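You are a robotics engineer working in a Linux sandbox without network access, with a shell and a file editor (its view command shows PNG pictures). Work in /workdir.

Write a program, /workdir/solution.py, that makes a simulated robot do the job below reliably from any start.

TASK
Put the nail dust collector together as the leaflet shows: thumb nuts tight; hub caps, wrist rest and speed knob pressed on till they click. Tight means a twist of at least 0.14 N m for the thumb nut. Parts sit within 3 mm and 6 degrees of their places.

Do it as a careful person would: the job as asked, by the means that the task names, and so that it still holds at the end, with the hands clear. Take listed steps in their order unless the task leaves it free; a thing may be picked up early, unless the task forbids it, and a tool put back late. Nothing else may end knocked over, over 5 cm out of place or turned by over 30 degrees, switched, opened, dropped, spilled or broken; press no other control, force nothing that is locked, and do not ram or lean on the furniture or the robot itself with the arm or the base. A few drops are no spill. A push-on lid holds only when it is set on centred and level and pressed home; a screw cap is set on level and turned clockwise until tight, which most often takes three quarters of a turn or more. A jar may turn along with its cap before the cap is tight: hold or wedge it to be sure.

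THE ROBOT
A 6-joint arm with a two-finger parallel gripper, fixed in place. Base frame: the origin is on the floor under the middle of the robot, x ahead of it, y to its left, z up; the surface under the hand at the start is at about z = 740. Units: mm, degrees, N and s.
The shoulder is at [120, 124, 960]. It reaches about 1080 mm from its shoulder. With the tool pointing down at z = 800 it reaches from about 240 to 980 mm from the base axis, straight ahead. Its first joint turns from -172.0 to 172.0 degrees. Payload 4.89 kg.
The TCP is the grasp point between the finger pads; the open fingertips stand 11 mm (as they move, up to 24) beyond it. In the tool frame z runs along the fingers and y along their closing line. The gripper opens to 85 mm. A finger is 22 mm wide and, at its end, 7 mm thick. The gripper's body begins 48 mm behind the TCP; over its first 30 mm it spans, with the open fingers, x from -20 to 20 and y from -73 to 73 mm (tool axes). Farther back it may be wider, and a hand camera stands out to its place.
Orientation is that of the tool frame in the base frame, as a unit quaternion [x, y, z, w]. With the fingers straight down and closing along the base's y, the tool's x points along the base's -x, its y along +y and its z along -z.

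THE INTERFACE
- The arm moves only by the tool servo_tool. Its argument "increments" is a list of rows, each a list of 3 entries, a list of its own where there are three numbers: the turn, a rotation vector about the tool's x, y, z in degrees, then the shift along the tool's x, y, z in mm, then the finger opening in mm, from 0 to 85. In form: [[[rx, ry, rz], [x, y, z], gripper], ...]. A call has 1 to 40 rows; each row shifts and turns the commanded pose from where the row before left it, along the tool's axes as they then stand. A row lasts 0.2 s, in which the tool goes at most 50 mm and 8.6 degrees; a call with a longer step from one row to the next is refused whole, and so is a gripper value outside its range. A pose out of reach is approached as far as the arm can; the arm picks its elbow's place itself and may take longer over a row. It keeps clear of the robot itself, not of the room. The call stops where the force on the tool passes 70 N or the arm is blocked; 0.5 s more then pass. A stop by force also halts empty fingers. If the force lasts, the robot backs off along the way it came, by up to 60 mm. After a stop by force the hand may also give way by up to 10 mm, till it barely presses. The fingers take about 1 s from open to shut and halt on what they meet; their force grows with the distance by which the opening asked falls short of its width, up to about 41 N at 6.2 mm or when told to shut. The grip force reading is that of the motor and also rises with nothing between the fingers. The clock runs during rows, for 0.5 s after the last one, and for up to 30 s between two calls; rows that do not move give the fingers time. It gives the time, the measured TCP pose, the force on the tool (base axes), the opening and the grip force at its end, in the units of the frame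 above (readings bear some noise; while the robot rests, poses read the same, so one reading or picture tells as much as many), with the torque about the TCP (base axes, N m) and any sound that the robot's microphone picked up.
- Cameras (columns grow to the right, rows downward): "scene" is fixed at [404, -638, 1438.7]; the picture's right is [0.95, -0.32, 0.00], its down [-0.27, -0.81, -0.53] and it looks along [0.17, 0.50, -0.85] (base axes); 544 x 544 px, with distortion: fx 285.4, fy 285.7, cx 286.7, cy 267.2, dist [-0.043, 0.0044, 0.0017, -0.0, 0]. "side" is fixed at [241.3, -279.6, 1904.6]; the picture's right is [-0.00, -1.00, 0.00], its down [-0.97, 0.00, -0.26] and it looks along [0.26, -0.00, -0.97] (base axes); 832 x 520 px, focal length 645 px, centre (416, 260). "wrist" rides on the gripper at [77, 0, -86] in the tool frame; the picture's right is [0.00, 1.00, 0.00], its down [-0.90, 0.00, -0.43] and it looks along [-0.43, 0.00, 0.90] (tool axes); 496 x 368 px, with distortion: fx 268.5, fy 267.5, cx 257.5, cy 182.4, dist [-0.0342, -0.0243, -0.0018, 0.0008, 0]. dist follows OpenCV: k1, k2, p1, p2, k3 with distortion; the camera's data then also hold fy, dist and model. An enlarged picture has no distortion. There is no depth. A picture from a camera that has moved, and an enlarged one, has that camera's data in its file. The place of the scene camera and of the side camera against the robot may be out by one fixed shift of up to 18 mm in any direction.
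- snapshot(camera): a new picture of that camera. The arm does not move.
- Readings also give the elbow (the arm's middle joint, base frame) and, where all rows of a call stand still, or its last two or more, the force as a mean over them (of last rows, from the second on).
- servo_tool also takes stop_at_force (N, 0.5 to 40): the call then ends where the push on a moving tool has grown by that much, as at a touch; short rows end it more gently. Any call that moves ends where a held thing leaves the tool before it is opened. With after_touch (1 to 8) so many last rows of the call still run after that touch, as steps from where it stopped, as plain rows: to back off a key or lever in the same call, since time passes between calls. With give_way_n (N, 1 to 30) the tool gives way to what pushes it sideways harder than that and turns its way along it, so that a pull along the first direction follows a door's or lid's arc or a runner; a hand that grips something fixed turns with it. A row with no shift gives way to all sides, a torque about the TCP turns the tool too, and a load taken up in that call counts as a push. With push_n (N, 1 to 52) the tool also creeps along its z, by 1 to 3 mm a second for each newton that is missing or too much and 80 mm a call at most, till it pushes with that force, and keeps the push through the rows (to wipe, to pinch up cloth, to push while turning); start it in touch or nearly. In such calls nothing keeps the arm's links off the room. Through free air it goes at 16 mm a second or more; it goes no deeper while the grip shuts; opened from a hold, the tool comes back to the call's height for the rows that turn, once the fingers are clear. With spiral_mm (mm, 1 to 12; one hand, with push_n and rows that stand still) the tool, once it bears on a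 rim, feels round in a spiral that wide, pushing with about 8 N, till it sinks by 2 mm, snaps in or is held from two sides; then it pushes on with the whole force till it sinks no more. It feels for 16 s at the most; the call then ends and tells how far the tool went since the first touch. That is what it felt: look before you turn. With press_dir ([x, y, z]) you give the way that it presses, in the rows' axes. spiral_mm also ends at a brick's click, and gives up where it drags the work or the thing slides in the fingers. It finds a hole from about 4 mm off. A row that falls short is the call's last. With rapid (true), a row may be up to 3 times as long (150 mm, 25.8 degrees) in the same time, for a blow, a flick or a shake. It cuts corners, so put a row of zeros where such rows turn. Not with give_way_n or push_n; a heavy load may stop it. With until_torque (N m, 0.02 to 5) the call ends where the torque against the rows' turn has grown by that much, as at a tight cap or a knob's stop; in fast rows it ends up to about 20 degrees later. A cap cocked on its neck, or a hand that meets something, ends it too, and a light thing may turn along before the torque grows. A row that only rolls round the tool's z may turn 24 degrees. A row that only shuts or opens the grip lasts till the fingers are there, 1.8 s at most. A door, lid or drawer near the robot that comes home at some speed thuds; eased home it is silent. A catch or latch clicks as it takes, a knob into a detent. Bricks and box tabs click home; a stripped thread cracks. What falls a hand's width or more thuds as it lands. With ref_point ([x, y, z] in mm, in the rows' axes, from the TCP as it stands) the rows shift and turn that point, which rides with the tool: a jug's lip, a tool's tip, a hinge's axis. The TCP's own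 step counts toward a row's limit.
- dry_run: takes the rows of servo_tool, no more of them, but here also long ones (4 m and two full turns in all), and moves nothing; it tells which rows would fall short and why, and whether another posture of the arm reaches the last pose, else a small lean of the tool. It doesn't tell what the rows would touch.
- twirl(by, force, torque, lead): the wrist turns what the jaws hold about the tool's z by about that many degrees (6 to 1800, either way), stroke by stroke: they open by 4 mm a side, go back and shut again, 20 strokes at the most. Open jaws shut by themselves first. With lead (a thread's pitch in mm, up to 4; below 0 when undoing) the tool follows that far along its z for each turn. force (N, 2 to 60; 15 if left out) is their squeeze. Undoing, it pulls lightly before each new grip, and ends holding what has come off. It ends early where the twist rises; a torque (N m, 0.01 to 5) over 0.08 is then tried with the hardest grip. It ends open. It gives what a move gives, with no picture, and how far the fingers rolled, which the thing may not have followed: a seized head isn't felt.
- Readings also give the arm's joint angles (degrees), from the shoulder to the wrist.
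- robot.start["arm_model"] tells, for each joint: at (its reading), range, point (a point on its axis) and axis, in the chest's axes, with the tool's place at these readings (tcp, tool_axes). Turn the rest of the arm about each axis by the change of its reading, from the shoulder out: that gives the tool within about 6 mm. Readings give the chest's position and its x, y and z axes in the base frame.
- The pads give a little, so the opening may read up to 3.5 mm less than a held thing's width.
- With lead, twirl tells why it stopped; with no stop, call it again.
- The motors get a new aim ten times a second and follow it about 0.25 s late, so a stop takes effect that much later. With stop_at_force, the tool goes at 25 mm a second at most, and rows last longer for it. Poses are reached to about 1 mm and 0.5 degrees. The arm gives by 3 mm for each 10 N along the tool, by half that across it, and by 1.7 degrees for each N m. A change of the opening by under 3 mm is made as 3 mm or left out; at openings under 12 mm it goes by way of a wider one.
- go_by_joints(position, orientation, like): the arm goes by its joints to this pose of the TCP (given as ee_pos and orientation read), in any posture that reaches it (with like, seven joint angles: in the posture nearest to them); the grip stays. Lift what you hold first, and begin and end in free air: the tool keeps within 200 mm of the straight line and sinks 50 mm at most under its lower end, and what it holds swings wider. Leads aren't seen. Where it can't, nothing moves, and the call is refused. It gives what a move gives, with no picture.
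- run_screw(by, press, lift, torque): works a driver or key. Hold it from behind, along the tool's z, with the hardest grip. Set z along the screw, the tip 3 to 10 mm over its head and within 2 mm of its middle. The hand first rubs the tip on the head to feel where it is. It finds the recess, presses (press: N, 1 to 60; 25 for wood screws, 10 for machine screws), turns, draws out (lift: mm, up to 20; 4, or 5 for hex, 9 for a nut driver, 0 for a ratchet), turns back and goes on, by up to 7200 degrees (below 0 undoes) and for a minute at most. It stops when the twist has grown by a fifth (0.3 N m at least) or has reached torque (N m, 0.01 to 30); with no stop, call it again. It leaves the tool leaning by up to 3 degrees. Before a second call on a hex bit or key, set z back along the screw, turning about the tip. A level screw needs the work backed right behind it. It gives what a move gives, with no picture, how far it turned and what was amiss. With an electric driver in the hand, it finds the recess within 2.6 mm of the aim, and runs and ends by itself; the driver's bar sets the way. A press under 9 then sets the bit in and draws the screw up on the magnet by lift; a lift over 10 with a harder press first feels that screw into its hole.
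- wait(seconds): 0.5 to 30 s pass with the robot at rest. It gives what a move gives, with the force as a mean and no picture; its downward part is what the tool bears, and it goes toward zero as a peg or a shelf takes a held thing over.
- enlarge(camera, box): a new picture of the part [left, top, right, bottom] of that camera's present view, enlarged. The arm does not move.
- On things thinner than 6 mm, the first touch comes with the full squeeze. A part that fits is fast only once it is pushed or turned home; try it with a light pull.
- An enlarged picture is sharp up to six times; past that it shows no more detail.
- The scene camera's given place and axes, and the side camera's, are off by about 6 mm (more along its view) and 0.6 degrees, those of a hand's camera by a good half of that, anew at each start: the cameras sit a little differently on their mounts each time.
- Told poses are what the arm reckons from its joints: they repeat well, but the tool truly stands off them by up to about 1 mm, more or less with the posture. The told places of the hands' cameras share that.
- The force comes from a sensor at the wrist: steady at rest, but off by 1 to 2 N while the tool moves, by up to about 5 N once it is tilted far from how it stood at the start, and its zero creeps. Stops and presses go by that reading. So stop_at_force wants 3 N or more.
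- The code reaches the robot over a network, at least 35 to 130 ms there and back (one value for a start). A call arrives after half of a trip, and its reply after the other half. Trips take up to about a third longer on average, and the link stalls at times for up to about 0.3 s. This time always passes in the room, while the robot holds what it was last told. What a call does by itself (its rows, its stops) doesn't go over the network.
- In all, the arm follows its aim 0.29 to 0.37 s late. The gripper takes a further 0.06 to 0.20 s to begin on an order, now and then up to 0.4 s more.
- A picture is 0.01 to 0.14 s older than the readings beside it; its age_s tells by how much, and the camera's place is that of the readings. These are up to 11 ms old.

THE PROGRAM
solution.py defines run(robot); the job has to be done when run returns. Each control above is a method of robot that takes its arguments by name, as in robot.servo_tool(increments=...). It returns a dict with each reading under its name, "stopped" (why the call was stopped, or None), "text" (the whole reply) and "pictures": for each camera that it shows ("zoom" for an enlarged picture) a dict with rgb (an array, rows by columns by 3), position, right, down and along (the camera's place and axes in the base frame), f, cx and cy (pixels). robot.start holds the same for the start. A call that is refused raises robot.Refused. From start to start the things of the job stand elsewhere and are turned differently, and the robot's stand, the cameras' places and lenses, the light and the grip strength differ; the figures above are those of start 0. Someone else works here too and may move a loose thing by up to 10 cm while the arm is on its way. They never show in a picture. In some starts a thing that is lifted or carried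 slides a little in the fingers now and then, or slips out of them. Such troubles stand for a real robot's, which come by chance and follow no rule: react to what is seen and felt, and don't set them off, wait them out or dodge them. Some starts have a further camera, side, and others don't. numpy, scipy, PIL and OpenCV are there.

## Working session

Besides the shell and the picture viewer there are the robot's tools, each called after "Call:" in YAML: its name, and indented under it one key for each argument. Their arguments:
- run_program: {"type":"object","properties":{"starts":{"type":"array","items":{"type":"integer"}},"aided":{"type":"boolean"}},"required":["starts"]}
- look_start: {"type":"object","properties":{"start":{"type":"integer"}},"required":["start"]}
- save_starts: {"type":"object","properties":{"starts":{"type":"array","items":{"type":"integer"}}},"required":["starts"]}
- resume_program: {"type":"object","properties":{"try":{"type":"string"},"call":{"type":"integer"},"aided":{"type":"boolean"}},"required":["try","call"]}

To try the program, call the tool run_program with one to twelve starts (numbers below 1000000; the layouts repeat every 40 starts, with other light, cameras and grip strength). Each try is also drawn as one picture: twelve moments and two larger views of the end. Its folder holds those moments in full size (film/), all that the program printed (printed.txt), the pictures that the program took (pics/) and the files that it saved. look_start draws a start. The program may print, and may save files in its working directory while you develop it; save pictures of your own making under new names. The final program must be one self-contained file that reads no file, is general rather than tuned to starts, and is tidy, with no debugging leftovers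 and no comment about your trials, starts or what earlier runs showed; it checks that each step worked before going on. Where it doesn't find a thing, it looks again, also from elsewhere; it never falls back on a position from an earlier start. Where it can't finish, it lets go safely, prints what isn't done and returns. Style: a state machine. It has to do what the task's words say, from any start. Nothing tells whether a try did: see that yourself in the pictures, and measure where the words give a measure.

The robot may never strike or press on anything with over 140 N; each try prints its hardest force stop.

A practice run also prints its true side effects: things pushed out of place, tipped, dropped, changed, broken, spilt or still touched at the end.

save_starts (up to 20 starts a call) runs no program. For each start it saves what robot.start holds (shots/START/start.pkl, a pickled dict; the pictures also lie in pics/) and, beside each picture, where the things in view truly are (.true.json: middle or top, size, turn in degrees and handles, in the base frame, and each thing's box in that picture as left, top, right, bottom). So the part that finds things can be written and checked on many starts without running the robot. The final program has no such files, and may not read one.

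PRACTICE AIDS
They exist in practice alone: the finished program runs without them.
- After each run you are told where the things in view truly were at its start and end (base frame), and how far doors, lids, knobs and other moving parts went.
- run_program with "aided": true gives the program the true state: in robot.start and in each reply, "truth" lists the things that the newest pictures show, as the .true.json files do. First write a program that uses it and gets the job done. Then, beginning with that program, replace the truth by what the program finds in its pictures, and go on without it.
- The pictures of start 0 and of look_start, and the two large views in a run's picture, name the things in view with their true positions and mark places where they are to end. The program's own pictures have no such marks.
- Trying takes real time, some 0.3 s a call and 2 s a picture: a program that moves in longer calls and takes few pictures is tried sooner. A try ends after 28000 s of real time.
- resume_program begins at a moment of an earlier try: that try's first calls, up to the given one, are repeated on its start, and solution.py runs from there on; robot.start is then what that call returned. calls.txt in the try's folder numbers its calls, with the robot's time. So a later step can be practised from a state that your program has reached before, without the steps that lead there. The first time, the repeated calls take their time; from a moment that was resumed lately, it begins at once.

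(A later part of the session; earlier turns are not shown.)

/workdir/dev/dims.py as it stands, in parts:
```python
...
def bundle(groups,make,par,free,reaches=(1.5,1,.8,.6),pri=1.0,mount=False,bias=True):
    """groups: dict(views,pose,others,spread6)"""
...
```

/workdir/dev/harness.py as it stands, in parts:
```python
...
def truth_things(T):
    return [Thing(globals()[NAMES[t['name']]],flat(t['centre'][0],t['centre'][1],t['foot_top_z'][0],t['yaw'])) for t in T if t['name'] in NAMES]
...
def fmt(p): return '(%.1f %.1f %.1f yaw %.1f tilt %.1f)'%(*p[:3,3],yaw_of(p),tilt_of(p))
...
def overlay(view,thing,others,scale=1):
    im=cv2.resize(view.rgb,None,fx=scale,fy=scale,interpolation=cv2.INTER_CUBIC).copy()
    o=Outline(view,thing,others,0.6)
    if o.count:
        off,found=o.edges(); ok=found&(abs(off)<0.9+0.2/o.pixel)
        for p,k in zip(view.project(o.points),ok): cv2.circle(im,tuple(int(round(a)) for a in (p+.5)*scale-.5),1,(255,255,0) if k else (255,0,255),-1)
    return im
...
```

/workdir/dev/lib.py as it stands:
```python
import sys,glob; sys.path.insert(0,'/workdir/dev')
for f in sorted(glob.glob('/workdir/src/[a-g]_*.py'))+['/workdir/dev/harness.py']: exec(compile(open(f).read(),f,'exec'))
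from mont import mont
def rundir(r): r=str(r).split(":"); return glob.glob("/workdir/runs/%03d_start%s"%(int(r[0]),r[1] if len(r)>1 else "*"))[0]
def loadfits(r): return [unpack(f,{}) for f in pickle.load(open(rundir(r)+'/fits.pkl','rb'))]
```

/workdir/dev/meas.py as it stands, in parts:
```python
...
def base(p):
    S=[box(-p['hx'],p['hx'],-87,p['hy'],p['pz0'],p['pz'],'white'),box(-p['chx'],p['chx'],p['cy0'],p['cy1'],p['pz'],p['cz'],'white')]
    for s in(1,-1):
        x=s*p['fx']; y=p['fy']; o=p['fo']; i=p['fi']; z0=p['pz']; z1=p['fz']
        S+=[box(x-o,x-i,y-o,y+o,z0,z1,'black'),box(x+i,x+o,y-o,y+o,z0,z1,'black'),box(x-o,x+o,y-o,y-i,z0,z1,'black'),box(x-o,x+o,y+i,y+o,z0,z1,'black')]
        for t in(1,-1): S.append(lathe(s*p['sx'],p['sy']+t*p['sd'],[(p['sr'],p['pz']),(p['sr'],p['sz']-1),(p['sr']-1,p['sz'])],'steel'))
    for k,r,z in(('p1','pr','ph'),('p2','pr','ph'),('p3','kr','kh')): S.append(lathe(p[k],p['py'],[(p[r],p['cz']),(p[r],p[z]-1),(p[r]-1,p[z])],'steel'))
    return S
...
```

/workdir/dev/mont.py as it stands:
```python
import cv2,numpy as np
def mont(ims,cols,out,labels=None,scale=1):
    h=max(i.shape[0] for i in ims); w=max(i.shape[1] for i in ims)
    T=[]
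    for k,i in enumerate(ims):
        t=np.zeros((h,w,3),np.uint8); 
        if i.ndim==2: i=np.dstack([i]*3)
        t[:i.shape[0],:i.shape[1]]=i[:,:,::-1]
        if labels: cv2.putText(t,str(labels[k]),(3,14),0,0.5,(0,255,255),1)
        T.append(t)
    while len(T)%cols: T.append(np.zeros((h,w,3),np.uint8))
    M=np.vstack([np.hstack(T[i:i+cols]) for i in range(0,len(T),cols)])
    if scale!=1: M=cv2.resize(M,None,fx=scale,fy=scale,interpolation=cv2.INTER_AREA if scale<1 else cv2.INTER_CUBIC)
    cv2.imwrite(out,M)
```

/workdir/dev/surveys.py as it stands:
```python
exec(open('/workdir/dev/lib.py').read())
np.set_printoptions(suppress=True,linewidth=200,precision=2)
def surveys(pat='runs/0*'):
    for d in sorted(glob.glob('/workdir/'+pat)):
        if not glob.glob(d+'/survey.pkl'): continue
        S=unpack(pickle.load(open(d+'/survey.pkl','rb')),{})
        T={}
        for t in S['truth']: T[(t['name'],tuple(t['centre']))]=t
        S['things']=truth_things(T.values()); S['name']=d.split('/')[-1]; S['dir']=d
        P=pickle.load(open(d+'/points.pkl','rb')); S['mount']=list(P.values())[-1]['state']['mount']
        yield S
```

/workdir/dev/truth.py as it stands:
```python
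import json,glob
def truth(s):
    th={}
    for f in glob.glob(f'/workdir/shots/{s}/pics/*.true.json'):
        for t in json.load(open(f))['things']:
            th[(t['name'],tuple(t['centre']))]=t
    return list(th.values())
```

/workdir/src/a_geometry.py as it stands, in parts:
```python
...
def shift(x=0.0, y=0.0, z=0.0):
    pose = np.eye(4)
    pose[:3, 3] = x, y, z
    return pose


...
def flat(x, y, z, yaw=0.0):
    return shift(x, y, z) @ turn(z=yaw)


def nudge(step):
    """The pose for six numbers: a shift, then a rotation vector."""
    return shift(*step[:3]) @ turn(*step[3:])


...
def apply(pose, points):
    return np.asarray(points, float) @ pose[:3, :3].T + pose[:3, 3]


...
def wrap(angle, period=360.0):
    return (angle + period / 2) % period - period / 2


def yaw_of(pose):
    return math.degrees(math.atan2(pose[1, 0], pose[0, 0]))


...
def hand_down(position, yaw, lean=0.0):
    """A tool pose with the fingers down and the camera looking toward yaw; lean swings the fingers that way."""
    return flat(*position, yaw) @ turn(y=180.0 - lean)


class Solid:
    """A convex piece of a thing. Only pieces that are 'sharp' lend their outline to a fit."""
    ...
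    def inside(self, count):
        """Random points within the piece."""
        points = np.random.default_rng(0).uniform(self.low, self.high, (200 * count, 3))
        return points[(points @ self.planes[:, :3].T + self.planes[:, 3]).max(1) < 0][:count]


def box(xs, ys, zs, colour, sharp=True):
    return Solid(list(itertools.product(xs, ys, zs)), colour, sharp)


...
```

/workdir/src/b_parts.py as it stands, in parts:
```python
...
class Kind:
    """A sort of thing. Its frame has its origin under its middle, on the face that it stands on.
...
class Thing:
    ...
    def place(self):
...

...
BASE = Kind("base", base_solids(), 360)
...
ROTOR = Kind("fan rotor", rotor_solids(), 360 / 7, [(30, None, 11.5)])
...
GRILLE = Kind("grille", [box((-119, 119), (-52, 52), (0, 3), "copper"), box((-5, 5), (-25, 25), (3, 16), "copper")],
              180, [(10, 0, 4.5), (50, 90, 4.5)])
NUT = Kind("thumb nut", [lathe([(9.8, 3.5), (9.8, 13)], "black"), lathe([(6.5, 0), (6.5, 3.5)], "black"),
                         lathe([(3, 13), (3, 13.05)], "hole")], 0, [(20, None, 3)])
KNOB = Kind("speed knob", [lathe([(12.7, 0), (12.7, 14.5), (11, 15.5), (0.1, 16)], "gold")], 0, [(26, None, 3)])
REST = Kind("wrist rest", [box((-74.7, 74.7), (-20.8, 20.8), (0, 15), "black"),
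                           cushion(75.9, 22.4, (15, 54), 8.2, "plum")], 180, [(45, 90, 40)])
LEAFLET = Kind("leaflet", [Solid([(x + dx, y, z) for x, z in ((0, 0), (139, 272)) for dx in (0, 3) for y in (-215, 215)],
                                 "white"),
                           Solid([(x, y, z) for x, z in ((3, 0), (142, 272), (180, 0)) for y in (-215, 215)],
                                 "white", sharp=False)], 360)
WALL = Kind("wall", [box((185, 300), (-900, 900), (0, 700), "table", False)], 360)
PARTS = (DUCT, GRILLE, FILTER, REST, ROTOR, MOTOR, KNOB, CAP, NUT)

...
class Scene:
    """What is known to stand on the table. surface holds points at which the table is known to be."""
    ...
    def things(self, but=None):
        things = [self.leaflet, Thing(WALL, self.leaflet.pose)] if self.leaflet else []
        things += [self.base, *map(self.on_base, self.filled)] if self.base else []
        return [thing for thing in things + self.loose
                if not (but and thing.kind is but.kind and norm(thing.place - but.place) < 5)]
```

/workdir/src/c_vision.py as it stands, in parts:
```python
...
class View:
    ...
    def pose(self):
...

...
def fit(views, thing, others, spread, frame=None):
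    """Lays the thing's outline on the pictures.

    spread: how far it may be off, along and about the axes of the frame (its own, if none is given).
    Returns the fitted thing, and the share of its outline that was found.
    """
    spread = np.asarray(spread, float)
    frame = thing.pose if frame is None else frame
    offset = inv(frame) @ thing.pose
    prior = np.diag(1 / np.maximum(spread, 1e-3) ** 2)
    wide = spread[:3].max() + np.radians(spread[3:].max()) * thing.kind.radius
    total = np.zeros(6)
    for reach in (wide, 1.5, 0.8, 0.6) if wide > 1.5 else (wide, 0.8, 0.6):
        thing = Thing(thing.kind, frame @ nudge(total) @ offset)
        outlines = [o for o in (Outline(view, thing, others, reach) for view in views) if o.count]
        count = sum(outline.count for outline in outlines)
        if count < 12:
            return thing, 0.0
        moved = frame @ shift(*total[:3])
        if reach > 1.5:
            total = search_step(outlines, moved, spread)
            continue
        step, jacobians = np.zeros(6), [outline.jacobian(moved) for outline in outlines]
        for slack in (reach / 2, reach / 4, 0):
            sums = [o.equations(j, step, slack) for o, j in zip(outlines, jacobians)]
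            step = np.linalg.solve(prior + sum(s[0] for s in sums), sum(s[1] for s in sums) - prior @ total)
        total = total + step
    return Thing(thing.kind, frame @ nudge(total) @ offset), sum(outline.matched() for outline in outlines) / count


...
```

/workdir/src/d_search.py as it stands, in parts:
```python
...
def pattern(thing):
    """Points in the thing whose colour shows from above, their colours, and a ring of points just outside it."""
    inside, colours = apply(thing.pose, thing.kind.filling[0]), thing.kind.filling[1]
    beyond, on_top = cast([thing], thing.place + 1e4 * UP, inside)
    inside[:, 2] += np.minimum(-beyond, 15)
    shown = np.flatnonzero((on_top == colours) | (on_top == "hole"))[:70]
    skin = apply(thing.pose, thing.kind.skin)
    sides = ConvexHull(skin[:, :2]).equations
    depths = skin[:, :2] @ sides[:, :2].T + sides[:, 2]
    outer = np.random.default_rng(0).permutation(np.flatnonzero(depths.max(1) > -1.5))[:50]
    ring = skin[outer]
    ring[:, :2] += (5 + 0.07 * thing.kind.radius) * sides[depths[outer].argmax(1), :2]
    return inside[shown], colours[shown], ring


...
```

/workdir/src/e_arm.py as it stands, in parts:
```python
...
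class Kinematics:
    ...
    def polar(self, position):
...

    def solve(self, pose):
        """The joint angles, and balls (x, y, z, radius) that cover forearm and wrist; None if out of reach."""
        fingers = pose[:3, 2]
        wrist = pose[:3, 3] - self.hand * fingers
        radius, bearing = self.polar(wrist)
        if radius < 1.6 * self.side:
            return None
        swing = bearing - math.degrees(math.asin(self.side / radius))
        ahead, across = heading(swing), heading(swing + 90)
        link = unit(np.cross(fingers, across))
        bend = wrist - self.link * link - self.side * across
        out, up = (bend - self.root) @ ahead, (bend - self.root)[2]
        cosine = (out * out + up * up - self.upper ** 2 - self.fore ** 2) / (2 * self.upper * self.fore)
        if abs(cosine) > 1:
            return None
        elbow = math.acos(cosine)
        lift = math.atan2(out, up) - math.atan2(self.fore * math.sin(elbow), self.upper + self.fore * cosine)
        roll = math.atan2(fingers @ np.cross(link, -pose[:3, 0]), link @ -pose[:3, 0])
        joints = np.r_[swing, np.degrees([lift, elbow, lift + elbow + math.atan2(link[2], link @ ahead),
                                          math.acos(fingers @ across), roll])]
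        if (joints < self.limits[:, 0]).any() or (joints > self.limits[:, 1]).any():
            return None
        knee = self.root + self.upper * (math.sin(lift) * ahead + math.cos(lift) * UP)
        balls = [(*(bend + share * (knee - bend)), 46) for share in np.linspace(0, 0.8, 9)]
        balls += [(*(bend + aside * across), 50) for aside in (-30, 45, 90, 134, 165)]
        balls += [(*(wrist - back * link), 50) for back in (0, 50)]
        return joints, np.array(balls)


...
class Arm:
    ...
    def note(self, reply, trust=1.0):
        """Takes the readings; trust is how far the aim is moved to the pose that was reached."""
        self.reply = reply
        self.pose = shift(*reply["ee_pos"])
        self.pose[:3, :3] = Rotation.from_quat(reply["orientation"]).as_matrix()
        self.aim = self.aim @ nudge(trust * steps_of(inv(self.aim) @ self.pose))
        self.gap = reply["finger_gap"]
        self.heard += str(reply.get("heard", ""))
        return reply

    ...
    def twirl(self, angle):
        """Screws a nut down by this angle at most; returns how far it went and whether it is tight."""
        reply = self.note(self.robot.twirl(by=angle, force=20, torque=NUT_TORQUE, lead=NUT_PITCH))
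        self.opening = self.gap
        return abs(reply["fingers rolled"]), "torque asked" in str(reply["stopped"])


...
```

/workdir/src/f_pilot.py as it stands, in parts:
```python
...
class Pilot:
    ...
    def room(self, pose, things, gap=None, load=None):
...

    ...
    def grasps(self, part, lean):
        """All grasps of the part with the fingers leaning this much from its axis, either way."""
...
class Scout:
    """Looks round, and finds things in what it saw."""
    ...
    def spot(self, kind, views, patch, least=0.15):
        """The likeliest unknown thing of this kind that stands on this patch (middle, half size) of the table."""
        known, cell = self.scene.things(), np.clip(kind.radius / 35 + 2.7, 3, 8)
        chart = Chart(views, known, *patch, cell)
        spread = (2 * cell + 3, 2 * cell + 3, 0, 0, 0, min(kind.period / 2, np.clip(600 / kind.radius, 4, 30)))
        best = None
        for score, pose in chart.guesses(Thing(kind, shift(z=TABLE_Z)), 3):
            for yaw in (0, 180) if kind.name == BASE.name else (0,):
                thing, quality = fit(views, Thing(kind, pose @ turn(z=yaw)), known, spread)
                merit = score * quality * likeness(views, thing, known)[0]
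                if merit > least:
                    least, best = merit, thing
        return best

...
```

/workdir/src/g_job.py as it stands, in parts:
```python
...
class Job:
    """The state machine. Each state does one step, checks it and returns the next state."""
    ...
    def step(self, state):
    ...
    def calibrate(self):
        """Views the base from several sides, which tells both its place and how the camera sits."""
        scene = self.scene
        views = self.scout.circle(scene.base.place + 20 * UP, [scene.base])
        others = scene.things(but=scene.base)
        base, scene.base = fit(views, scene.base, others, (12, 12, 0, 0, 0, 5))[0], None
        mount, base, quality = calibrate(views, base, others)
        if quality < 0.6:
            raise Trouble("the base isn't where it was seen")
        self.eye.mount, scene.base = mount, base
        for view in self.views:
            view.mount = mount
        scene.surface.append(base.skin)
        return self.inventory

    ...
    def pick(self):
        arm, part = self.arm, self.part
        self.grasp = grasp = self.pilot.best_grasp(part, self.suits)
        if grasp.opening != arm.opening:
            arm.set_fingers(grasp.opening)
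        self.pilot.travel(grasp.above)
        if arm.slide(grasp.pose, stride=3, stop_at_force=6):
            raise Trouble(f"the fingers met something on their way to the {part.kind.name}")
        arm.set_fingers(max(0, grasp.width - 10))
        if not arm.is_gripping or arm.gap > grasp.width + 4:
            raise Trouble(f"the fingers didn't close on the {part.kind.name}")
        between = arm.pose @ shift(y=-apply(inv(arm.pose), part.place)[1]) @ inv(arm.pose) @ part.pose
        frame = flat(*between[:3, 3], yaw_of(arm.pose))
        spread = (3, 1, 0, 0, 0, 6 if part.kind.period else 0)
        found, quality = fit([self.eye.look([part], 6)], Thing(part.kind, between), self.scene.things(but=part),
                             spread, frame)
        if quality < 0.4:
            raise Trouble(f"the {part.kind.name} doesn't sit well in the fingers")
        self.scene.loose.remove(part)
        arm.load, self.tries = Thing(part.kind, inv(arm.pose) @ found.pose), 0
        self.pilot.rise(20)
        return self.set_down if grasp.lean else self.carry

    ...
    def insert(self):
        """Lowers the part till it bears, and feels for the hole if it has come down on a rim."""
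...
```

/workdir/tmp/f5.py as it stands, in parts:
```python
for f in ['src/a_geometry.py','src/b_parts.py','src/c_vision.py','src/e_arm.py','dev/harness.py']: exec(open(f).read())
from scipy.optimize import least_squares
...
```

```bash
cd /workdir && sed -i 's/chart.guesses(Thing(kind, shift(z=TABLE_Z)), 3)/chart.guesses(Thing(kind, shift(z=TABLE_Z)), 5)/' src/f_pilot.py && cat > tmp/l1.py <<'E'
exec(open('/workdir/dev/surveys.py').read()); exec(open('/workdir/dev/dims.py').read().split('\n',1)[1])
class P: pass
G=[];LF={}
for S in surveys():
    sc=Scout.__new__(Scout); sc.scene=Scene(); V=S['views']
    t=sc.spot(LEAFLET,V,sc.TABLE,0.07); 
    for v in V: v.mount=S['mount']
    t2,q=fit(V,t,S['things'],(10,10,0,0,0,3)); print(S['name'],fmt(t.pose),fmt(t2.pose),round(q,2)); LF[int(S['name'].split('start')[1])]=t2.pose
    G.append(dict(views=V,pose=t2.pose,others=S['things'],spread=[10,10,0,0,0,3]))
pickle.dump(LF,open('tmp/leaflets.pkl','wb'))
def make(p): return [Solid([(x+dx,y,z) for x,z in((0,0),(p['tx'],p['tz'])) for dx in(0,3) for y in(-p['w'],p['w'])],'white'),Solid([(x,y,z) for x,z in((3,0),(p['tx']+3,p['tz']),(180,0)) for y in(-p['w'],p['w'])],'white',sharp=False)]
for g in G[5:]:
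    par,K=bundle([g],make,dict(tx=139,tz=272,w=215),['tx','tz','w'],reaches=(14,10,7,5,3),pri=15,bias=False); g['K']=K
mont([overlay(g['views'][i],Thing(g['K'],g['pose']),g['others']) for g in G[5:8] for i in(1,2,3)],3,'tmp/a.png')
E
python3 tmp/l1.py
```

```text
Traceback (most recent call last):
  File "/workdir/tmp/l1.py", line 8, in <module>
    t2,q=fit(V,t,S['things'],(10,10,0,0,0,3)); print(S['name'],fmt(t.pose),fmt(t2.pose),round(q,2)); LF[int(S['name'].split('start')[1])]=t2.pose
         ~~~^^^^^^^^^^^^^^^^^^^^^^^^^^^^^^^^^
  File "/workdir/src/c_vision.py", line 221, in fit
    frame = thing.pose if frame is None else frame
            ^^^^^^^^^^
AttributeError: 'NoneType' object has no attribute 'pose'
```

View /workdir/tmp/a.png

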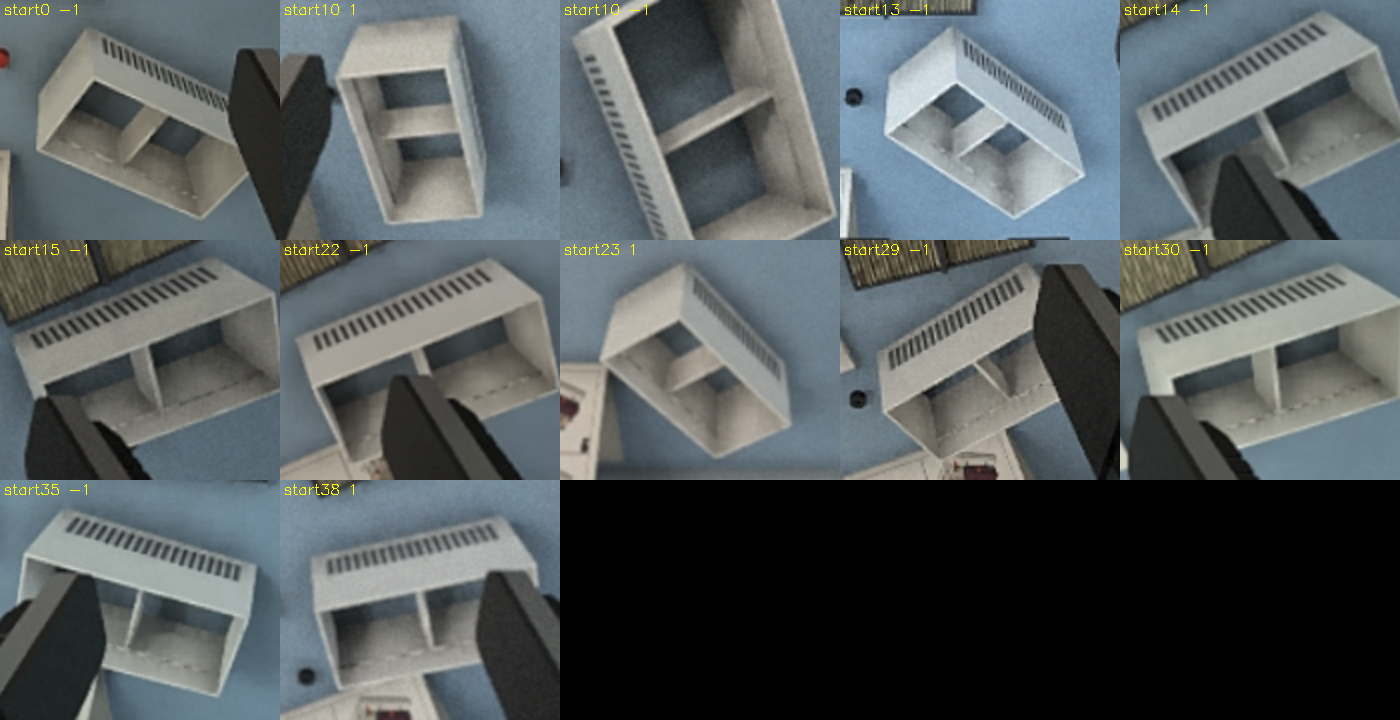

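```bash
cd /workdir && cat > dev/ed.py <<'E'
def edit(f,*pairs):
    f='/workdir/'+f; s=open(f).read()
    for a,b in pairs:
        assert a in s,(f,a)
        s=s.replace(a,b)
    open(f,'w').write(s)
def between(f,a,b,new):
    f='/workdir/'+f; s=open(f).read(); i=s.index(a); j=s.index(b,i) if b else len(s)
    open(f,'w').write(s[:i]+new+s[j:])
E
python3 - <<'E'
import sys; sys.path.insert(0,'/workdir/dev'); from ed import *
between('src/b_parts.py','LEAFLET = Kind','PARTS = (','''LEAFLET = Kind("leaflet", [Solid([(x + dx, y, z) for x, z in ((0, 0), (139, 272)) for dx in (0, 3) for y in (-215, 215)],
                                 "white")], 360)
BEHIND_LEAFLET = Kind("stand and wall", [
    Solid([(x, y, z) for x, z in ((3, 0), (142, 272), (180, 0)) for y in (-215, 215)], "white", False),
    box((185, 300), (-900, 900), (0, 700), "table", False)], 360)
''')
edit('src/b_parts.py',('Thing(WALL,','Thing(BEHIND_LEAFLET,'))
edit('src/d_search.py',('''    shown = np.flatnonzero((on_top == colours) | (on_top == "hole"))[:70]
    skin = apply(thing.pose, thing.kind.skin)
''','''    skin, top = thing.skin, thing.bottom + 130
    shown = np.flatnonzero(((on_top == colours) | (on_top == "hole")) & (inside[:, 2] < top))[:70]
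'''),('np.flatnonzero(depths.max(1) > -1.5))','np.flatnonzero((depths.max(1) > -1.5) & (skin[:, 2] < top)))'))
E
sed -i 's/    t=sc.spot(LEAFLET,V,sc.TABLE,0.07); /    t=sc.spot(LEAFLET,V,sc.TABLE,0.0); /' tmp/l1.py; python3 tmp/l1.py
```

```text
008_start7 (838.5 -263.4 740.0 yaw -0.3 tilt 0.0) (835.1 -264.3 740.0 yaw 0.0 tilt 0.0) 0.8
011_start12 (835.2 -265.9 740.0 yaw -0.6 tilt 0.0) (839.1 -263.3 740.0 yaw -0.6 tilt 0.0) 0.55
011_start19 (773.2 -307.0 740.0 yaw 2.3 tilt 0.0) (772.4 -309.4 740.0 yaw 2.3 tilt 0.0) 0.68
011_start32 (836.4 -315.3 740.0 yaw -0.5 tilt 0.0) (835.9 -314.6 740.0 yaw 0.0 tilt 0.0) 0.78
011_start33 (777.3 -417.6 740.0 yaw 1.8 tilt 0.0) (782.1 -428.5 740.0 yaw 1.3 tilt 0.0) 0.67
013_start0 (866.0 -261.8 740.0 yaw -0.5 tilt 0.0) (866.4 -260.1 740.0 yaw 0.3 tilt 0.0) 0.48
013_start10 (893.9 -446.7 740.0 yaw -1.9 tilt 0.0) (887.5 -456.6 740.0 yaw -0.9 tilt 0.0) 0.71
013_start13 (987.4 -307.8 740.0 yaw -0.7 tilt 0.0) (987.2 -311.5 740.0 yaw -0.8 tilt 0.0) 0.84
013_start14 (830.9 -355.3 740.0 yaw -0.9 tilt 0.0) (831.5 -356.0 740.0 yaw -0.5 tilt 0.0) 0.73
013_start15 (877.2 -332.1 740.0 yaw -2.2 tilt 0.0) (873.4 -332.5 740.0 yaw -3.0 tilt 0.0) 0.8
013_start22 (793.4 -323.7 740.0 yaw 2.6 tilt 0.0) (792.7 -324.0 740.0 yaw 2.4 tilt 0.0) 0.73
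013_start23 (936.7 -366.1 740.0 yaw -0.1 tilt 0.0) (936.0 -364.9 740.0 yaw 0.0 tilt 0.0) 0.87
013_start25 (991.8 -263.3 740.0 yaw -0.4 tilt 0.0) (987.1 -264.4 740.0 yaw 0.1 tilt 0.0) 0.72
013_start29 (934.8 -424.8 740.0 yaw 0.3 tilt 0.0) (938.4 -425.7 740.0 yaw 0.2 tilt 0.0) 0.61
013_start30 (876.0 -321.0 740.0 yaw -1.0 tilt 0.0) (884.4 -315.5 740.0 yaw -1.3 tilt 0.0) 0.59
013_start35 (826.2 -432.4 740.0 yaw -1.8 tilt 0.0) (830.2 -434.7 740.0 yaw -1.8 tilt 0.0) 0.71
013_start38 (836.6 -467.1 740.0 yaw 0.6 tilt 0.0) (835.5 -463.3 740.0 yaw 0.1 tilt 0.0) 0.72
median|res| 0.57 px, in 1px 0.86, bias 0.00 px tx=145.76(0.50) tz=265.22(0.38) w=212.00(0.13)
median|res| 0.34 px, in 1px 0.91, bias 0.00 px tx=153.40(7.83) tz=263.63(13.03) w=212.50(0.17)
median|res| 0.37 px, in 1px 0.98, bias 0.00 px tx=145.88(7.22) tz=268.26(13.21) w=211.96(0.17)
median|res| 0.21 px, in 1px 0.99, bias 0.00 px tx=152.27(0.65) tz=261.41(0.43) w=212.48(0.15)
median|res| 0.21 px, in 1px 0.99, bias 0.00 px tx=151.19(7.44) tz=265.01(13.03) w=211.63(0.13)
median|res| 0.27 px, in 1px 0.99, bias 0.00 px tx=151.62(0.41) tz=261.15(0.35) w=211.65(0.11)
median|res| 0.19 px, in 1px 0.99, bias 0.00 px tx=153.26(7.59) tz=263.71(12.98) w=213.11(0.21)
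median|res| 0.18 px, in 1px 0.98, bias 0.00 px tx=151.60(7.48) tz=264.79(13.04) w=212.79(0.16)
median|res| 0.38 px, in 1px 0.92, bias 0.00 px tx=139.00(15.00) tz=272.00(15.00) w=215.02(8.34)
median|res| 0.47 px, in 1px 0.96, bias 0.00 px tx=147.48(0.41) tz=264.43(0.30) w=211.65(0.13)
median|res| 0.17 px, in 1px 0.98, bias 0.00 px tx=149.38(1.19) tz=263.09(0.78) w=211.60(0.14)
median|res| 0.18 px, in 1px 1.00, bias 0.00 px tx=149.36(0.95) tz=262.93(0.64) w=211.75(0.13)
```

View /workdir/tmp/a.png

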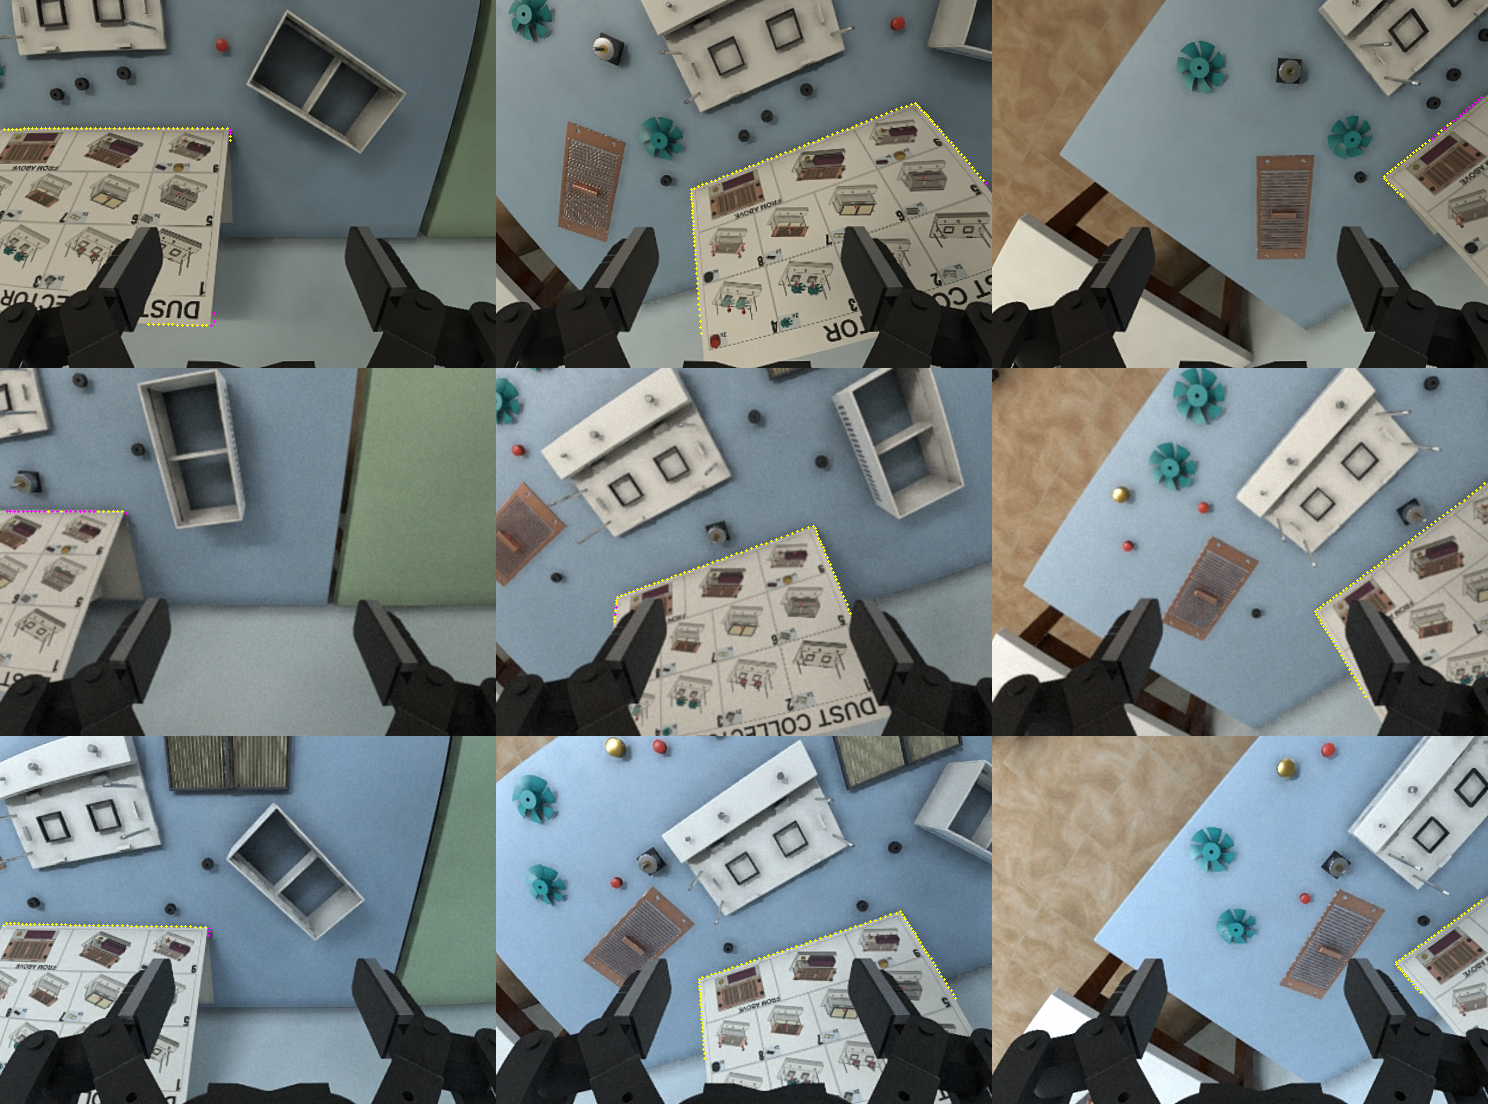

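```bash
cd /workdir && python3 - <<'E'
import sys; sys.path.insert(0,'/workdir/dev'); from ed import *
edit('src/b_parts.py',('((0, 0), (139, 272)) for dx in (0, 3) for y in (-215, 215)','((0, 0), (151, 262)) for dx in (0, 3) for y in (-212, 212)'),('((3, 0), (142, 272), (180, 0)) for y in (-215, 215)','((3, 0), (154, 262), (180, 0)) for y in (-211, 211)'))
edit('src/g_job.py',('''        scene.surface.append(base.skin)
''','''        scene.leaflet = fit(self.views, scene.leaflet, [base], (10, 10, 0, 0, 0, 2))[0]
        scene.surface.append(base.skin)
'''))
E
cat > dev/mock.py <<'E'
"""planning-only mock: perfect arm, perfect sight"""
exec(open('/workdir/dev/lib.py').read())
from truth import truth
LF=pickle.load(open('/workdir/tmp/leaflets.pkl','rb'))
class Mock:
    class Refused(Exception): pass
    def __init__(s,n):
        s.start=pickle.load(open('/workdir/shots/%d/start.pkl'%n,'rb')); s.r={k:v for k,v in s.start.items()}; s.t=0; s.job=None
        s.pose=shift(*s.r['ee_pos']); s.pose[:3,:3]=Rotation.from_quat(s.r['orientation']).as_matrix(); s.gap=85; s.least=99
    def reply(s,**kw):
        sol=s.job.arm.kinematics.solve(s.pose); j=list(np.insert(sol[0],2,0)) if sol else s.r['joint angles']
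        s.r=dict(s.r,ee_pos=s.pose[:3,3].tolist(),orientation=Rotation.from_matrix(s.pose[:3,:3]).as_quat().tolist(),finger_gap=s.gap,stopped=None,time=s.t,heard='snap'); s.r['joint angles']=j; s.r.update(kw); return s.r
    def servo_tool(s,increments,**kw):
        for rot,tr,g in increments:
            if norm(tr)>50 or norm(rot)>8.6: raise Exception('long row %s %s'%(rot,tr))
            s.pose=s.pose@nudge([*tr,*rot]); s.t+=.2
            if not s.job.arm.kinematics.solve(s.pose): s.bad.add(s.state)
        s.gap=max(g,s.job.grasp.width) if s.job.grasp and (s.job.arm.load or s.state=='pick') else g; s.t+=.6
        return s.reply()
    def twirl(s,by,**kw):
        s.gap=30; s.t+=by/16
        return s.reply(**{'fingers rolled':by if s.state=='screw' else 20,'stopped':None if s.state=='screw' else 'torque asked'})
    def snapshot(s,**kw): return {'pictures':{'wrist':s.start['pictures']['wrist'],'zoom':s.start['pictures']['wrist']}}
    enlarge=snapshot
fit=lambda views,thing,others,spread,frame=None:(thing,1.0)
likeness=lambda *a:(1,1)
calibrate=lambda views,base,others:(np.eye(4),base,1.0)
def go(n,change=None):
    m=Mock(n); job=Job(m); m.job=job; m.bad=set(); T=truth_things(truth(n)); job.MOST_SETBACKS=0
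    b=[t for t in T if t.kind is BASE][0]
    if n in LF: L=LF[n]
    else: L=flat(max(t.skin[:,0].max() for t in T if abs(t.place[1]-b.place[1])<230)+12,b.place[1],740)
    T.append(Thing(LEAFLET,L))
    if change: change(T)
    def spot(kind,views,patch,least=0):
        c=[t for t in T if t.kind is kind]
        if c: T.remove(c[0]); return c[0]
    job.scout.spot=spot; state=job.survey; notes=[]; t0=time.time(); slow=(0,'')
    scan=job.scout.scan
    def sc(poses,things=()):
        v=scan(poses,things); notes.append('v%d'%len(v)); return v
    job.scout.scan=sc
    while state:
        m.state=state.__name__; t1=time.time()
        if m.state=='set_down': notes.append('%s lean %d w%d'%(job.part.kind.name,job.grasp.lean,job.grasp.width))
        if m.state=='report' and not job.todo: break
        state=job.step(state); slow=max(slow,(round(time.time()-t1,1),m.state))
    print(n,len(T),'left',len(job.todo),'t=%.0f cpu %.0f'%(m.t,time.time()-t0),slow,notes,m.bad or '',flush=True)
if __name__=='__main__':
    for n in map(int,sys.argv[1:]): go(n)
E
(python3 dev/mock.py $(seq 0 19) > tmp/m1.txt 2>&1 &  python3 dev/mock.py $(seq 20 39) > tmp/m2.txt 2>&1; wait); cat tmp/m1.txt tmp/m2.txt | cut -c1-220
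```

```text
Still running in the background as job /tmp/bash_jobs.1000/0d02b43be9c3 (pid 3126).
```

```bash
cd /workdir && cat tmp/m1.txt tmp/m2.txt | cut -c1-220
```

```text
0 0 left 0 t=1072 cpu 13 (1.3, 'pick') ['v6', 'v6', 'grille lean 15 w50', 'thumb nut lean 8 w20'] 
1 0 left 0 t=1057 cpu 10 (0.5, 'locate') ['v6', 'v6', 'thumb nut lean 8 w20'] 
2 0 left 0 t=1048 cpu 10 (0.6, 'locate') ['v6', 'v6', 'grille lean 15 w10'] 
3 0 left 0 t=1057 cpu 10 (0.4, 'pick') ['v6', 'v6', 'grille lean 30 w10'] 
4 0 left 0 t=1056 cpu 11 (0.5, 'locate') ['v6', 'v6', 'grille lean 15 w10'] 
5 0 left 0 t=1065 cpu 14 (1.4, 'set_down') ['v6', 'v6', 'grille lean 22 w10'] 
6 0 left 0 t=1099 cpu 17 (2.1, 'pick') ['v6', 'v6', 'fan rotor lean 8 w30', 'grille lean 37 w10', 'thumb nut lean 8 w20'] 
7 0 left 0 t=1040 cpu 11 (0.4, 'tighten') ['v6', 'v6'] 
8 0 left 0 t=1118 cpu 20 (2.8, 'pick') ['v6', 'v6', 'grille lean 44 w10', 'thumb nut lean 15 w20', 'thumb nut lean 8 w20', 'speed knob lean 22 w26'] 
9 0 left 0 t=1056 cpu 14 (0.6, 'pick') ['v6', 'v6', 'grille lean 30 w10'] 
20 0 left 0 t=1110 cpu 12 (0.7, 'set_down') ['v6', 'v6', 'fan rotor lean 15 w30', 'grille lean 30 w10', 'thumb nut lean 8 w20'] 
21 0 left 0 t=1095 cpu 11 (0.4, 'pick') ['v6', 'v6', 'fan rotor lean 15 w30', 'grille lean 44 w50', 'speed knob lean 8 w26'] 
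22 0 left 0 t=1100 cpu 11 (0.4, 'pick') ['v6', 'v6', 'grille lean 8 w10', 'thumb nut lean 8 w20', 'thumb nut lean 30 w20'] 
23 0 left 0 t=1092 cpu 11 (0.7, 'set_down') ['v6', 'v5', 'grille lean 50 w50', 'thumb nut lean 22 w20'] 
24 0 left 0 t=1079 cpu 10 (0.5, 'pick') ['v6', 'v6', 'grille lean 22 w10', 'thumb nut lean 30 w20'] 
25 0 left 0 t=1093 cpu 10 (0.6, 'set_down') ['v6', 'v5', 'grille lean 15 w10', 'thumb nut lean 8 w20', 'thumb nut lean 8 w20'] 
locate: the grille can't be reached
Not done: fit the grille, fit the thumb nut, fit the thumb nut, fit the thumb nut, fit the thumb nut, fit the speed knob, fit the wrist rest
26 0 left 7 t=281 cpu 5 (0.4, 'pick') ['v6', 'v6', 'fan rotor lean 15 w30'] 
27 0 left 0 t=1108 cpu 19 (1.6, 'locate') ['v6', 'v6', 'grille lean 50 w10', 'thumb nut lean 8 w20', 'thumb nut lean 8 w20'] 
28 0 left 0 t=1058 cpu 13 (0.6, 'pick') ['v6', 'v6', 'grille lean 22 w10'] 
locate: the grille can't be reached
Not done: fit the grille, fit the thumb nut, fit the thumb nut, fit the thumb nut, fit the thumb nut, fit the speed knob, fit the wrist rest
29 0 left 7 t=280 cpu 9 (3.7, 'set_down') ['v6', 'v5', 'fan rotor lean 15 w30'] 
30 0 left 0 t=1121 cpu 19 (1.9, 'pick') ['v6', 'v6', 'fan rotor lean 8 w30', 'grille lean 37 w10', 'thumb nut lean 8 w20', 'thumb nut lean 8 w20', 'thumb nut lean 8 w20'] 
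31 0 left 0 t=1048 cpu 14 (1.4, 'locate') ['v6', 'v6', 'thumb nut lean 8 w20'] 
32 0 left 0 t=1042 cpu 13 (0.7, 'pick') ['v6', 'v6'] 
33 0 left 0 t=1045 cpu 13 (0.6, 'locate') ['v6', 'v6'] 
34 0 left 0 t=1126 cpu 21 (1.9, 'pick') ['v6', 'v6', 'grille lean 8 w10', 'thumb nut lean 8 w20', 'thumb nut lean 8 w20', 'thumb nut lean 15 w20'] 
locate: there is no clear way for the arm
Not done: fit the fan rotor, fit the hub cap, fit the hub cap, fit the fan duct, fit the filter, fit the grille, fit the thumb nut, fit the thumb nut, fit the thumb nut, fit the thumb nut, fit the speed knob, fit the wri
35 0 left 12 t=123 cpu 2 (0.3, 'pick') ['v6', 'v6'] 
36 0 left 0 t=1094 cpu 16 (1.3, 'locate') ['v6', 'v6', 'grille lean 50 w50', 'thumb nut lean 8 w20'] 
37 0 left 0 t=1060 cpu 13 (0.7, 'locate') ['v6', 'v6', 'grille lean 22 w50'] 
locate: the thumb nut can't be reached
Not done: tighten a thumb nut, tighten a thumb nut, tighten a thumb nut, fit the thumb nut, fit the speed knob, fit the wrist rest
38 0 left 3 t=680 cpu 14 (1.3, 'set_down') ['v6', 'v6', 'grille lean 30 w50', 'thumb nut lean 15 w20'] 
39 0 left 0 t=1059 cpu 16 (0.8, 'locate') ['v6', 'v6', 'grille lean 15 w50'] 
```

```bash
cd /workdir && kill -- -$(cat /tmp/bash_jobs.1000/0d02b43be9c3/pid); cat > tmp/r1.py <<'E'
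__name__='x'; exec(open('/workdir/dev/mock.py').read())
for n,kind in ((26,GRILLE),(29,GRILLE),(38,NUT),(10,NUT),(29,NUT),(17,GRILLE),(35,ROTOR)):
    m=Mock(n); job=Job(m); T=truth_things(truth(n)); K=job.arm.kinematics
    p=max([t for t in T if t.kind is kind],key=lambda t:K.polar(t.place)[0]); b=[t for t in T if t.kind is BASE][0]
    job.scene.leaflet=Thing(LEAFLET,LF[n] if n in LF else flat(max(t.skin[:,0].max() for t in T if abs(t.place[1]-b.place[1])<230)+12,b.place[1],740)); job.scene.base=b
    job.scene.loose=[t for t in T if t.kind in ((GRILLE,NUT,KNOB,REST) if kind is GRILLE else (NUT,KNOB,REST))]
    print(n,kind.name,fmt(p.pose),np.round(K.polar(p.place)),'rel yaw',round(wrap(yaw_of(p.pose)-K.polar(p.place)[1],180)),'leaflet',fmt(job.scene.leaflet.pose))
    things=job.scene.things(but=p)
    for lean in (22,30,37,44,50,56,62,68):
        R=[]
        for pose,w in job.pilot.grasps(p,lean):
            if K.solve(pose):
                R.append((round(min(job.pilot.room(pose,things,w+10),job.pilot.room(shift(z=25)@pose,things,w+10)),1),round(job.pilot.room(pose,[],w+10),1),round(job.pilot.room(pose,[p],w+10),1),w,'up' if pose[2,0]>0 else 'low',K.solve(pose)[0].round().astype(int).tolist()))
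        print('  ',lean,len(R),sorted(R)[::-1][:2])
print(K.limits,K.upper,K.fore,K.side,K.link,K.hand,K.root)
E
python3 tmp/r1.py | sed 's/np.float64//g' | cut -c1-200
```

```text
26 grille (895.0 -645.0 740.0 yaw -81.0 tilt 0.0) [1055.  -38.] rel yaw -43 leaflet (918.0 -310.0 740.0 yaw 0.0 tilt 0.0)
   22 0 []
   30 0 []
   37 0 []
   44 0 []
   50 0 []
   56 0 []
   62 0 []
   68 0 []
29 grille (773.0 -771.0 740.0 yaw -88.0 tilt 0.0) [1050.  -47.] rel yaw -41 leaflet (938.4 -425.7 740.0 yaw 0.2 tilt 0.0)
   22 0 []
   30 0 []
   37 0 []
   44 0 []
   50 0 []
   56 0 []
   62 0 []
   68 0 []
38 thumb nut (824.0 -723.0 740.0 yaw 149.0 tilt 0.0) [1052.  -43.] rel yaw 12 leaflet (835.5 -463.3 740.0 yaw 0.1 tilt 0.0)
   22 0 []
   30 0 []
   37 3 [((7.4), 30.0, (5.3), 20, 'up', [-54, 87, 15, 136, 76, 161]), ((7.4), 30.0, (5.3), 20, 'low', [-54, 87, 15, 136, 76, -19])]
   44 6 [((-6.7), 30.0, (5.3), 20, 'up', [-57, 87, 17, 140, 63, 148]), ((-6.7), (14.7), (5.3), 20, 'low', [-57, 87, 17, 140, 63, -32])]
   50 6 [((-28.5), 30.0, (5.2), 20, 'up', [-58, 86, 23, 151, 59, 150]), ((-28.5), (0.2), (0.2), 20, 'low', [-58, 86, 23, 151, 59, -30])]
   56 6 [((-24.3), (-14.5), (-14.5), 20, 'low', [-52, 84, 34, 174, 85, -3]), ((-32.9), (23.3), (5.3), 20, 'up', [-56, 84, 33, 171, 70, 166])]
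   62 6 [((-34.0), (-29.3), (-29.3), 20, 'low', [-48, 89, 28, 178, 102, 6]), ((-34.4), (-29.3), (-29.3), 20, 'low', [-52, 86, 34, 182, 85, -3])]
   68 6 [((-36.1), (-24.1), (-24.1), 20, 'up', [-60, 95, 19, 174, 50, 160]), ((-44.0), (-44.0), (-44.0), 20, 'low', [-60, 95, 19, 174, 50, -20])]
10 thumb nut (795.0 -750.0 740.0 yaw -82.0 tilt 0.0) [1050.  -46.] rel yaw -36 leaflet (887.5 -456.6 740.0 yaw -0.9 tilt 0.0)
   22 0 []
   30 0 []
   37 3 [((6.6), 30.0, (5.3), 20, 'up', [-56, 85, 18, 139, 79, 165]), ((6.6), 30.0, (5.3), 20, 'low', [-56, 85, 18, 139, 79, -15])]
   44 7 [((19.5), 30.0, (5.3), 20, 'up', [-59, 85, 22, 145, 65, 152]), ((14.7), (14.7), (5.3), 20, 'low', [-59, 85, 22, 145, 65, -28])]
   50 7 [((26.6), 30.0, (5.3), 20, 'up', [-60, 85, 27, 155, 62, 154]), ((1.8), 30.0, (5.2), 20, 'up', [-57, 82, 33, 164, 75, 167])]
   56 9 [((13.3), (23.3), (5.2), 20, 'up', [-63, 93, 12, 145, 47, 140]), ((1.3), (23.3), (5.3), 20, 'up', [-60, 86, 29, 164, 59, 156])]
   62 6 [((-28.7), (5.3), (5.3), 20, 'up', [-61, 88, 28, 172, 56, 159]), ((-29.3), (-29.3), (-29.3), 20, 'low', [-61, 88, 28, 172, 56, -21])]
   68 5 [((-28.0), (-25.5), (-25.5), 20, 'up', [-62, 92, 24, 179, 54, 163]), ((-44.0), (-44.0), (-44.0), 20, 'low', [-62, 92, 24, 179, 54, -17])]
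29 thumb nut (891.0 -624.0 740.0 yaw -150.0 tilt 0.0) [1039.  -37.] rel yaw 67 leaflet (938.4 -425.7 740.0 yaw 0.2 tilt 0.0)
   22 0 []
   30 0 []
   37 7 [((19.3), 30.0, (5.3), 20, 'up', [-47, 81, 26, 144, 80, 166]), ((18.2), 30.0, (5.3), 20, 'up', [-49, 84, 21, 136, 70, 152])]
   44 9 [((10.5), 30.0, (5.3), 20, 'up', [-47, 80, 34, 157, 78, 167]), ((5.8), 30.0, (5.3), 20, 'up', [-50, 81, 30, 150, 66, 153])]
   50 9 [((12.5), 30.0, (5.3), 20, 'up', [-48, 80, 38, 167, 77, 168]), ((-4.1), 30.0, (5.2), 20, 'up', [-51, 82, 34, 160, 63, 155])]
   56 9 [((-13.7), (23.3), (5.3), 20, 'up', [-48, 81, 40, 176, 75, 170]), ((-14.5), (-14.5), (-14.5), 20, 'low', [-44, 82, 39, 177, 91, 0])]
   62 8 [((-27.1), (9.8), (5.2), 20, 'up', [-55, 90, 23, 160, 44, 146]), ((-29.3), (-29.3), (-29.3), 20, 'low', [-55, 90, 23, 160, 44, -34])]
   68 7 [((-50.8), (-44.0), (-44.0), 20, 'low', [-40, 92, 27, 185, 109, 8]), ((-52.3), (-18.3), (-18.3), 20, 'up', [-56, 96, 16, 166, 40, 151])]
17 grille (811.0 -755.0 740.0 yaw -179.0 tilt 0.0) [1065.  -45.] rel yaw 46 leaflet (855.2 -348.0 740.0 yaw 0.0 tilt 0.0)
   22 0 []
   30 0 []
   37 0 []
   44 0 []
   50 0 []
   56 0 []
   62 0 []
   68 0 []
35 fan rotor (498.0 -806.0 740.0 yaw 8.0 tilt 0.0) [917. -61.] rel yaw 69 leaflet (830.2 -434.7 740.0 yaw -1.8 tilt 0.0)
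   22 23 [(30.0, 30.0, (5.0), 30, 'up', [-72, 63, 56, 140, 83, 161]), (30.0, 30.0, (5.0), 30, 'low', [-72, 63, 56, 140, 83, -19])]
   30 23 [(30.0, 30.0, (5.2), 30, 'up', [-73, 61, 64, 154, 80, 162]), (30.0, 30.0, (5.2), 30, 'low', [-73, 61, 64, 154, 80, -18])]
   37 23 [(30.0, 30.0, (5.2), 30, 'up', [-73, 61, 69, 165, 77, 163]), (30.0, 30.0, (5.2), 30, 'low', [-73, 61, 69, 165, 77, -17])]
   44 23 [(30.0, 30.0, (5.2), 30, 'up', [-82, 70, 43, 114, 46, 91]), (30.0, 30.0, (4.9), 30, 'up', [-74, 62, 73, 177, 75, 164])]
   50 21 [(30.0, 30.0, (5.0), 30, 'up', [-83, 71, 44, 114, 40, 89]), (30.0, 30.0, (4.6), 30, 'up', [-57, 81, 25, 112, 140, -98])]
   56 21 [(30.0, 30.0, (4.4), 30, 'up', [-84, 72, 44, 114, 34, 86]), (30.0, 30.0, (4.2), 30, 'up', [-75, 66, 76, 195, 71, 166])]
   62 20 [((18.0), (18.0), (4.1), 30, 'up', [-85, 74, 44, 112, 28, 84]), ((18.0), (18.0), (1.9), 30, 'up', [-83, 70, 67, 179, 39, 140])]
   68 20 [((4.1), (4.1), (4.1), 30, 'up', [-86, 75, 44, 110, 22, 80]), ((4.1), (4.1), (1.5), 30, 'up', [-85, 74, 58, 158, 25, 119])]
[[-167.  167.]
 [ -92.  109.]
 [  10.  156.]
 [ -63.  270.]
 [-167.  167.]
 [-171.  171.]] 425.0016206706145 392.00284174706997 134.01275 100.00756 242.02413000000004 [5.990e+01 1.000e-01 9.598e+02]
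```

```bash
cd /workdir && cat > tmp/r2.py <<'E'
__name__='x'; exec(open('/workdir/dev/mock.py').read())
m=Mock(0); job=Job(m); K=job.arm.kinematics; print(np.array(m.start['arm_model']['range']).tolist())
for az in range(-60,61,10):
    best=[]
    for lean in range(30,66,4):
        r=1100
        while r>900 and not K.solve(hand_down((60+r,0,752),az,lean)@shift(x=-6,z=-24)): r-=1
        best.append((r,lean))
    print(az,max(best))
for n in range(40):
    T=truth_things(truth(n)); 
    print(n,[(t.kind.name.split()[-1],round(K.polar(t.place)[0]),round(wrap(yaw_of(t.pose)+90-K.polar(t.place)[1],180)) if t.kind is GRILLE else '') for t in T if K.polar(t.place)[0]>1015],end='; ')
E
python3 tmp/r2.py | sed 's/[0-9]* \[\]; //g'
```

```text
[[-170.0, 170.0], [-95.0, 112.0], [0.0, 0.0], [2.0, 164.0], [-66.0, 273.0], [-170.0, 170.0], [-175.0, 175.0]]
-60 (990, 50)
-50 (1014, 50)
-40 (1035, 54)
-30 (1055, 58)
-20 (1071, 58)
-10 (1082, 62)
0 (1087, 58)
10 (1085, 58)
20 (1077, 58)
30 (1065, 58)
40 (1049, 58)
50 (1030, 58)
60 (1006, 62)
8 [('grille', 1023, 42)]; 9 [('grille', 1030, 3)]; 10 [('nut', 1050, '')]; 11 [('grille', 1016, -29)]; 14 [('grille', 1028, -56)]; 17 [('grille', 1065, -44)]; 21 [('grille', 1054, -70)]; 23 [('grille', 1065, -74)]; 24 [('nut', 1032, '')]; 26 [('grille', 1055, 47)]; 27 [('grille', 1022, 50)]; 29 [('grille', 1050, 49), ('nut', 1039, '')]; 30 [('grille', 1030, -29)]; 36 [('grille', 1064, -68)]; 38 [('grille', 1025, 73), ('nut', 1052, '')]; 
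```

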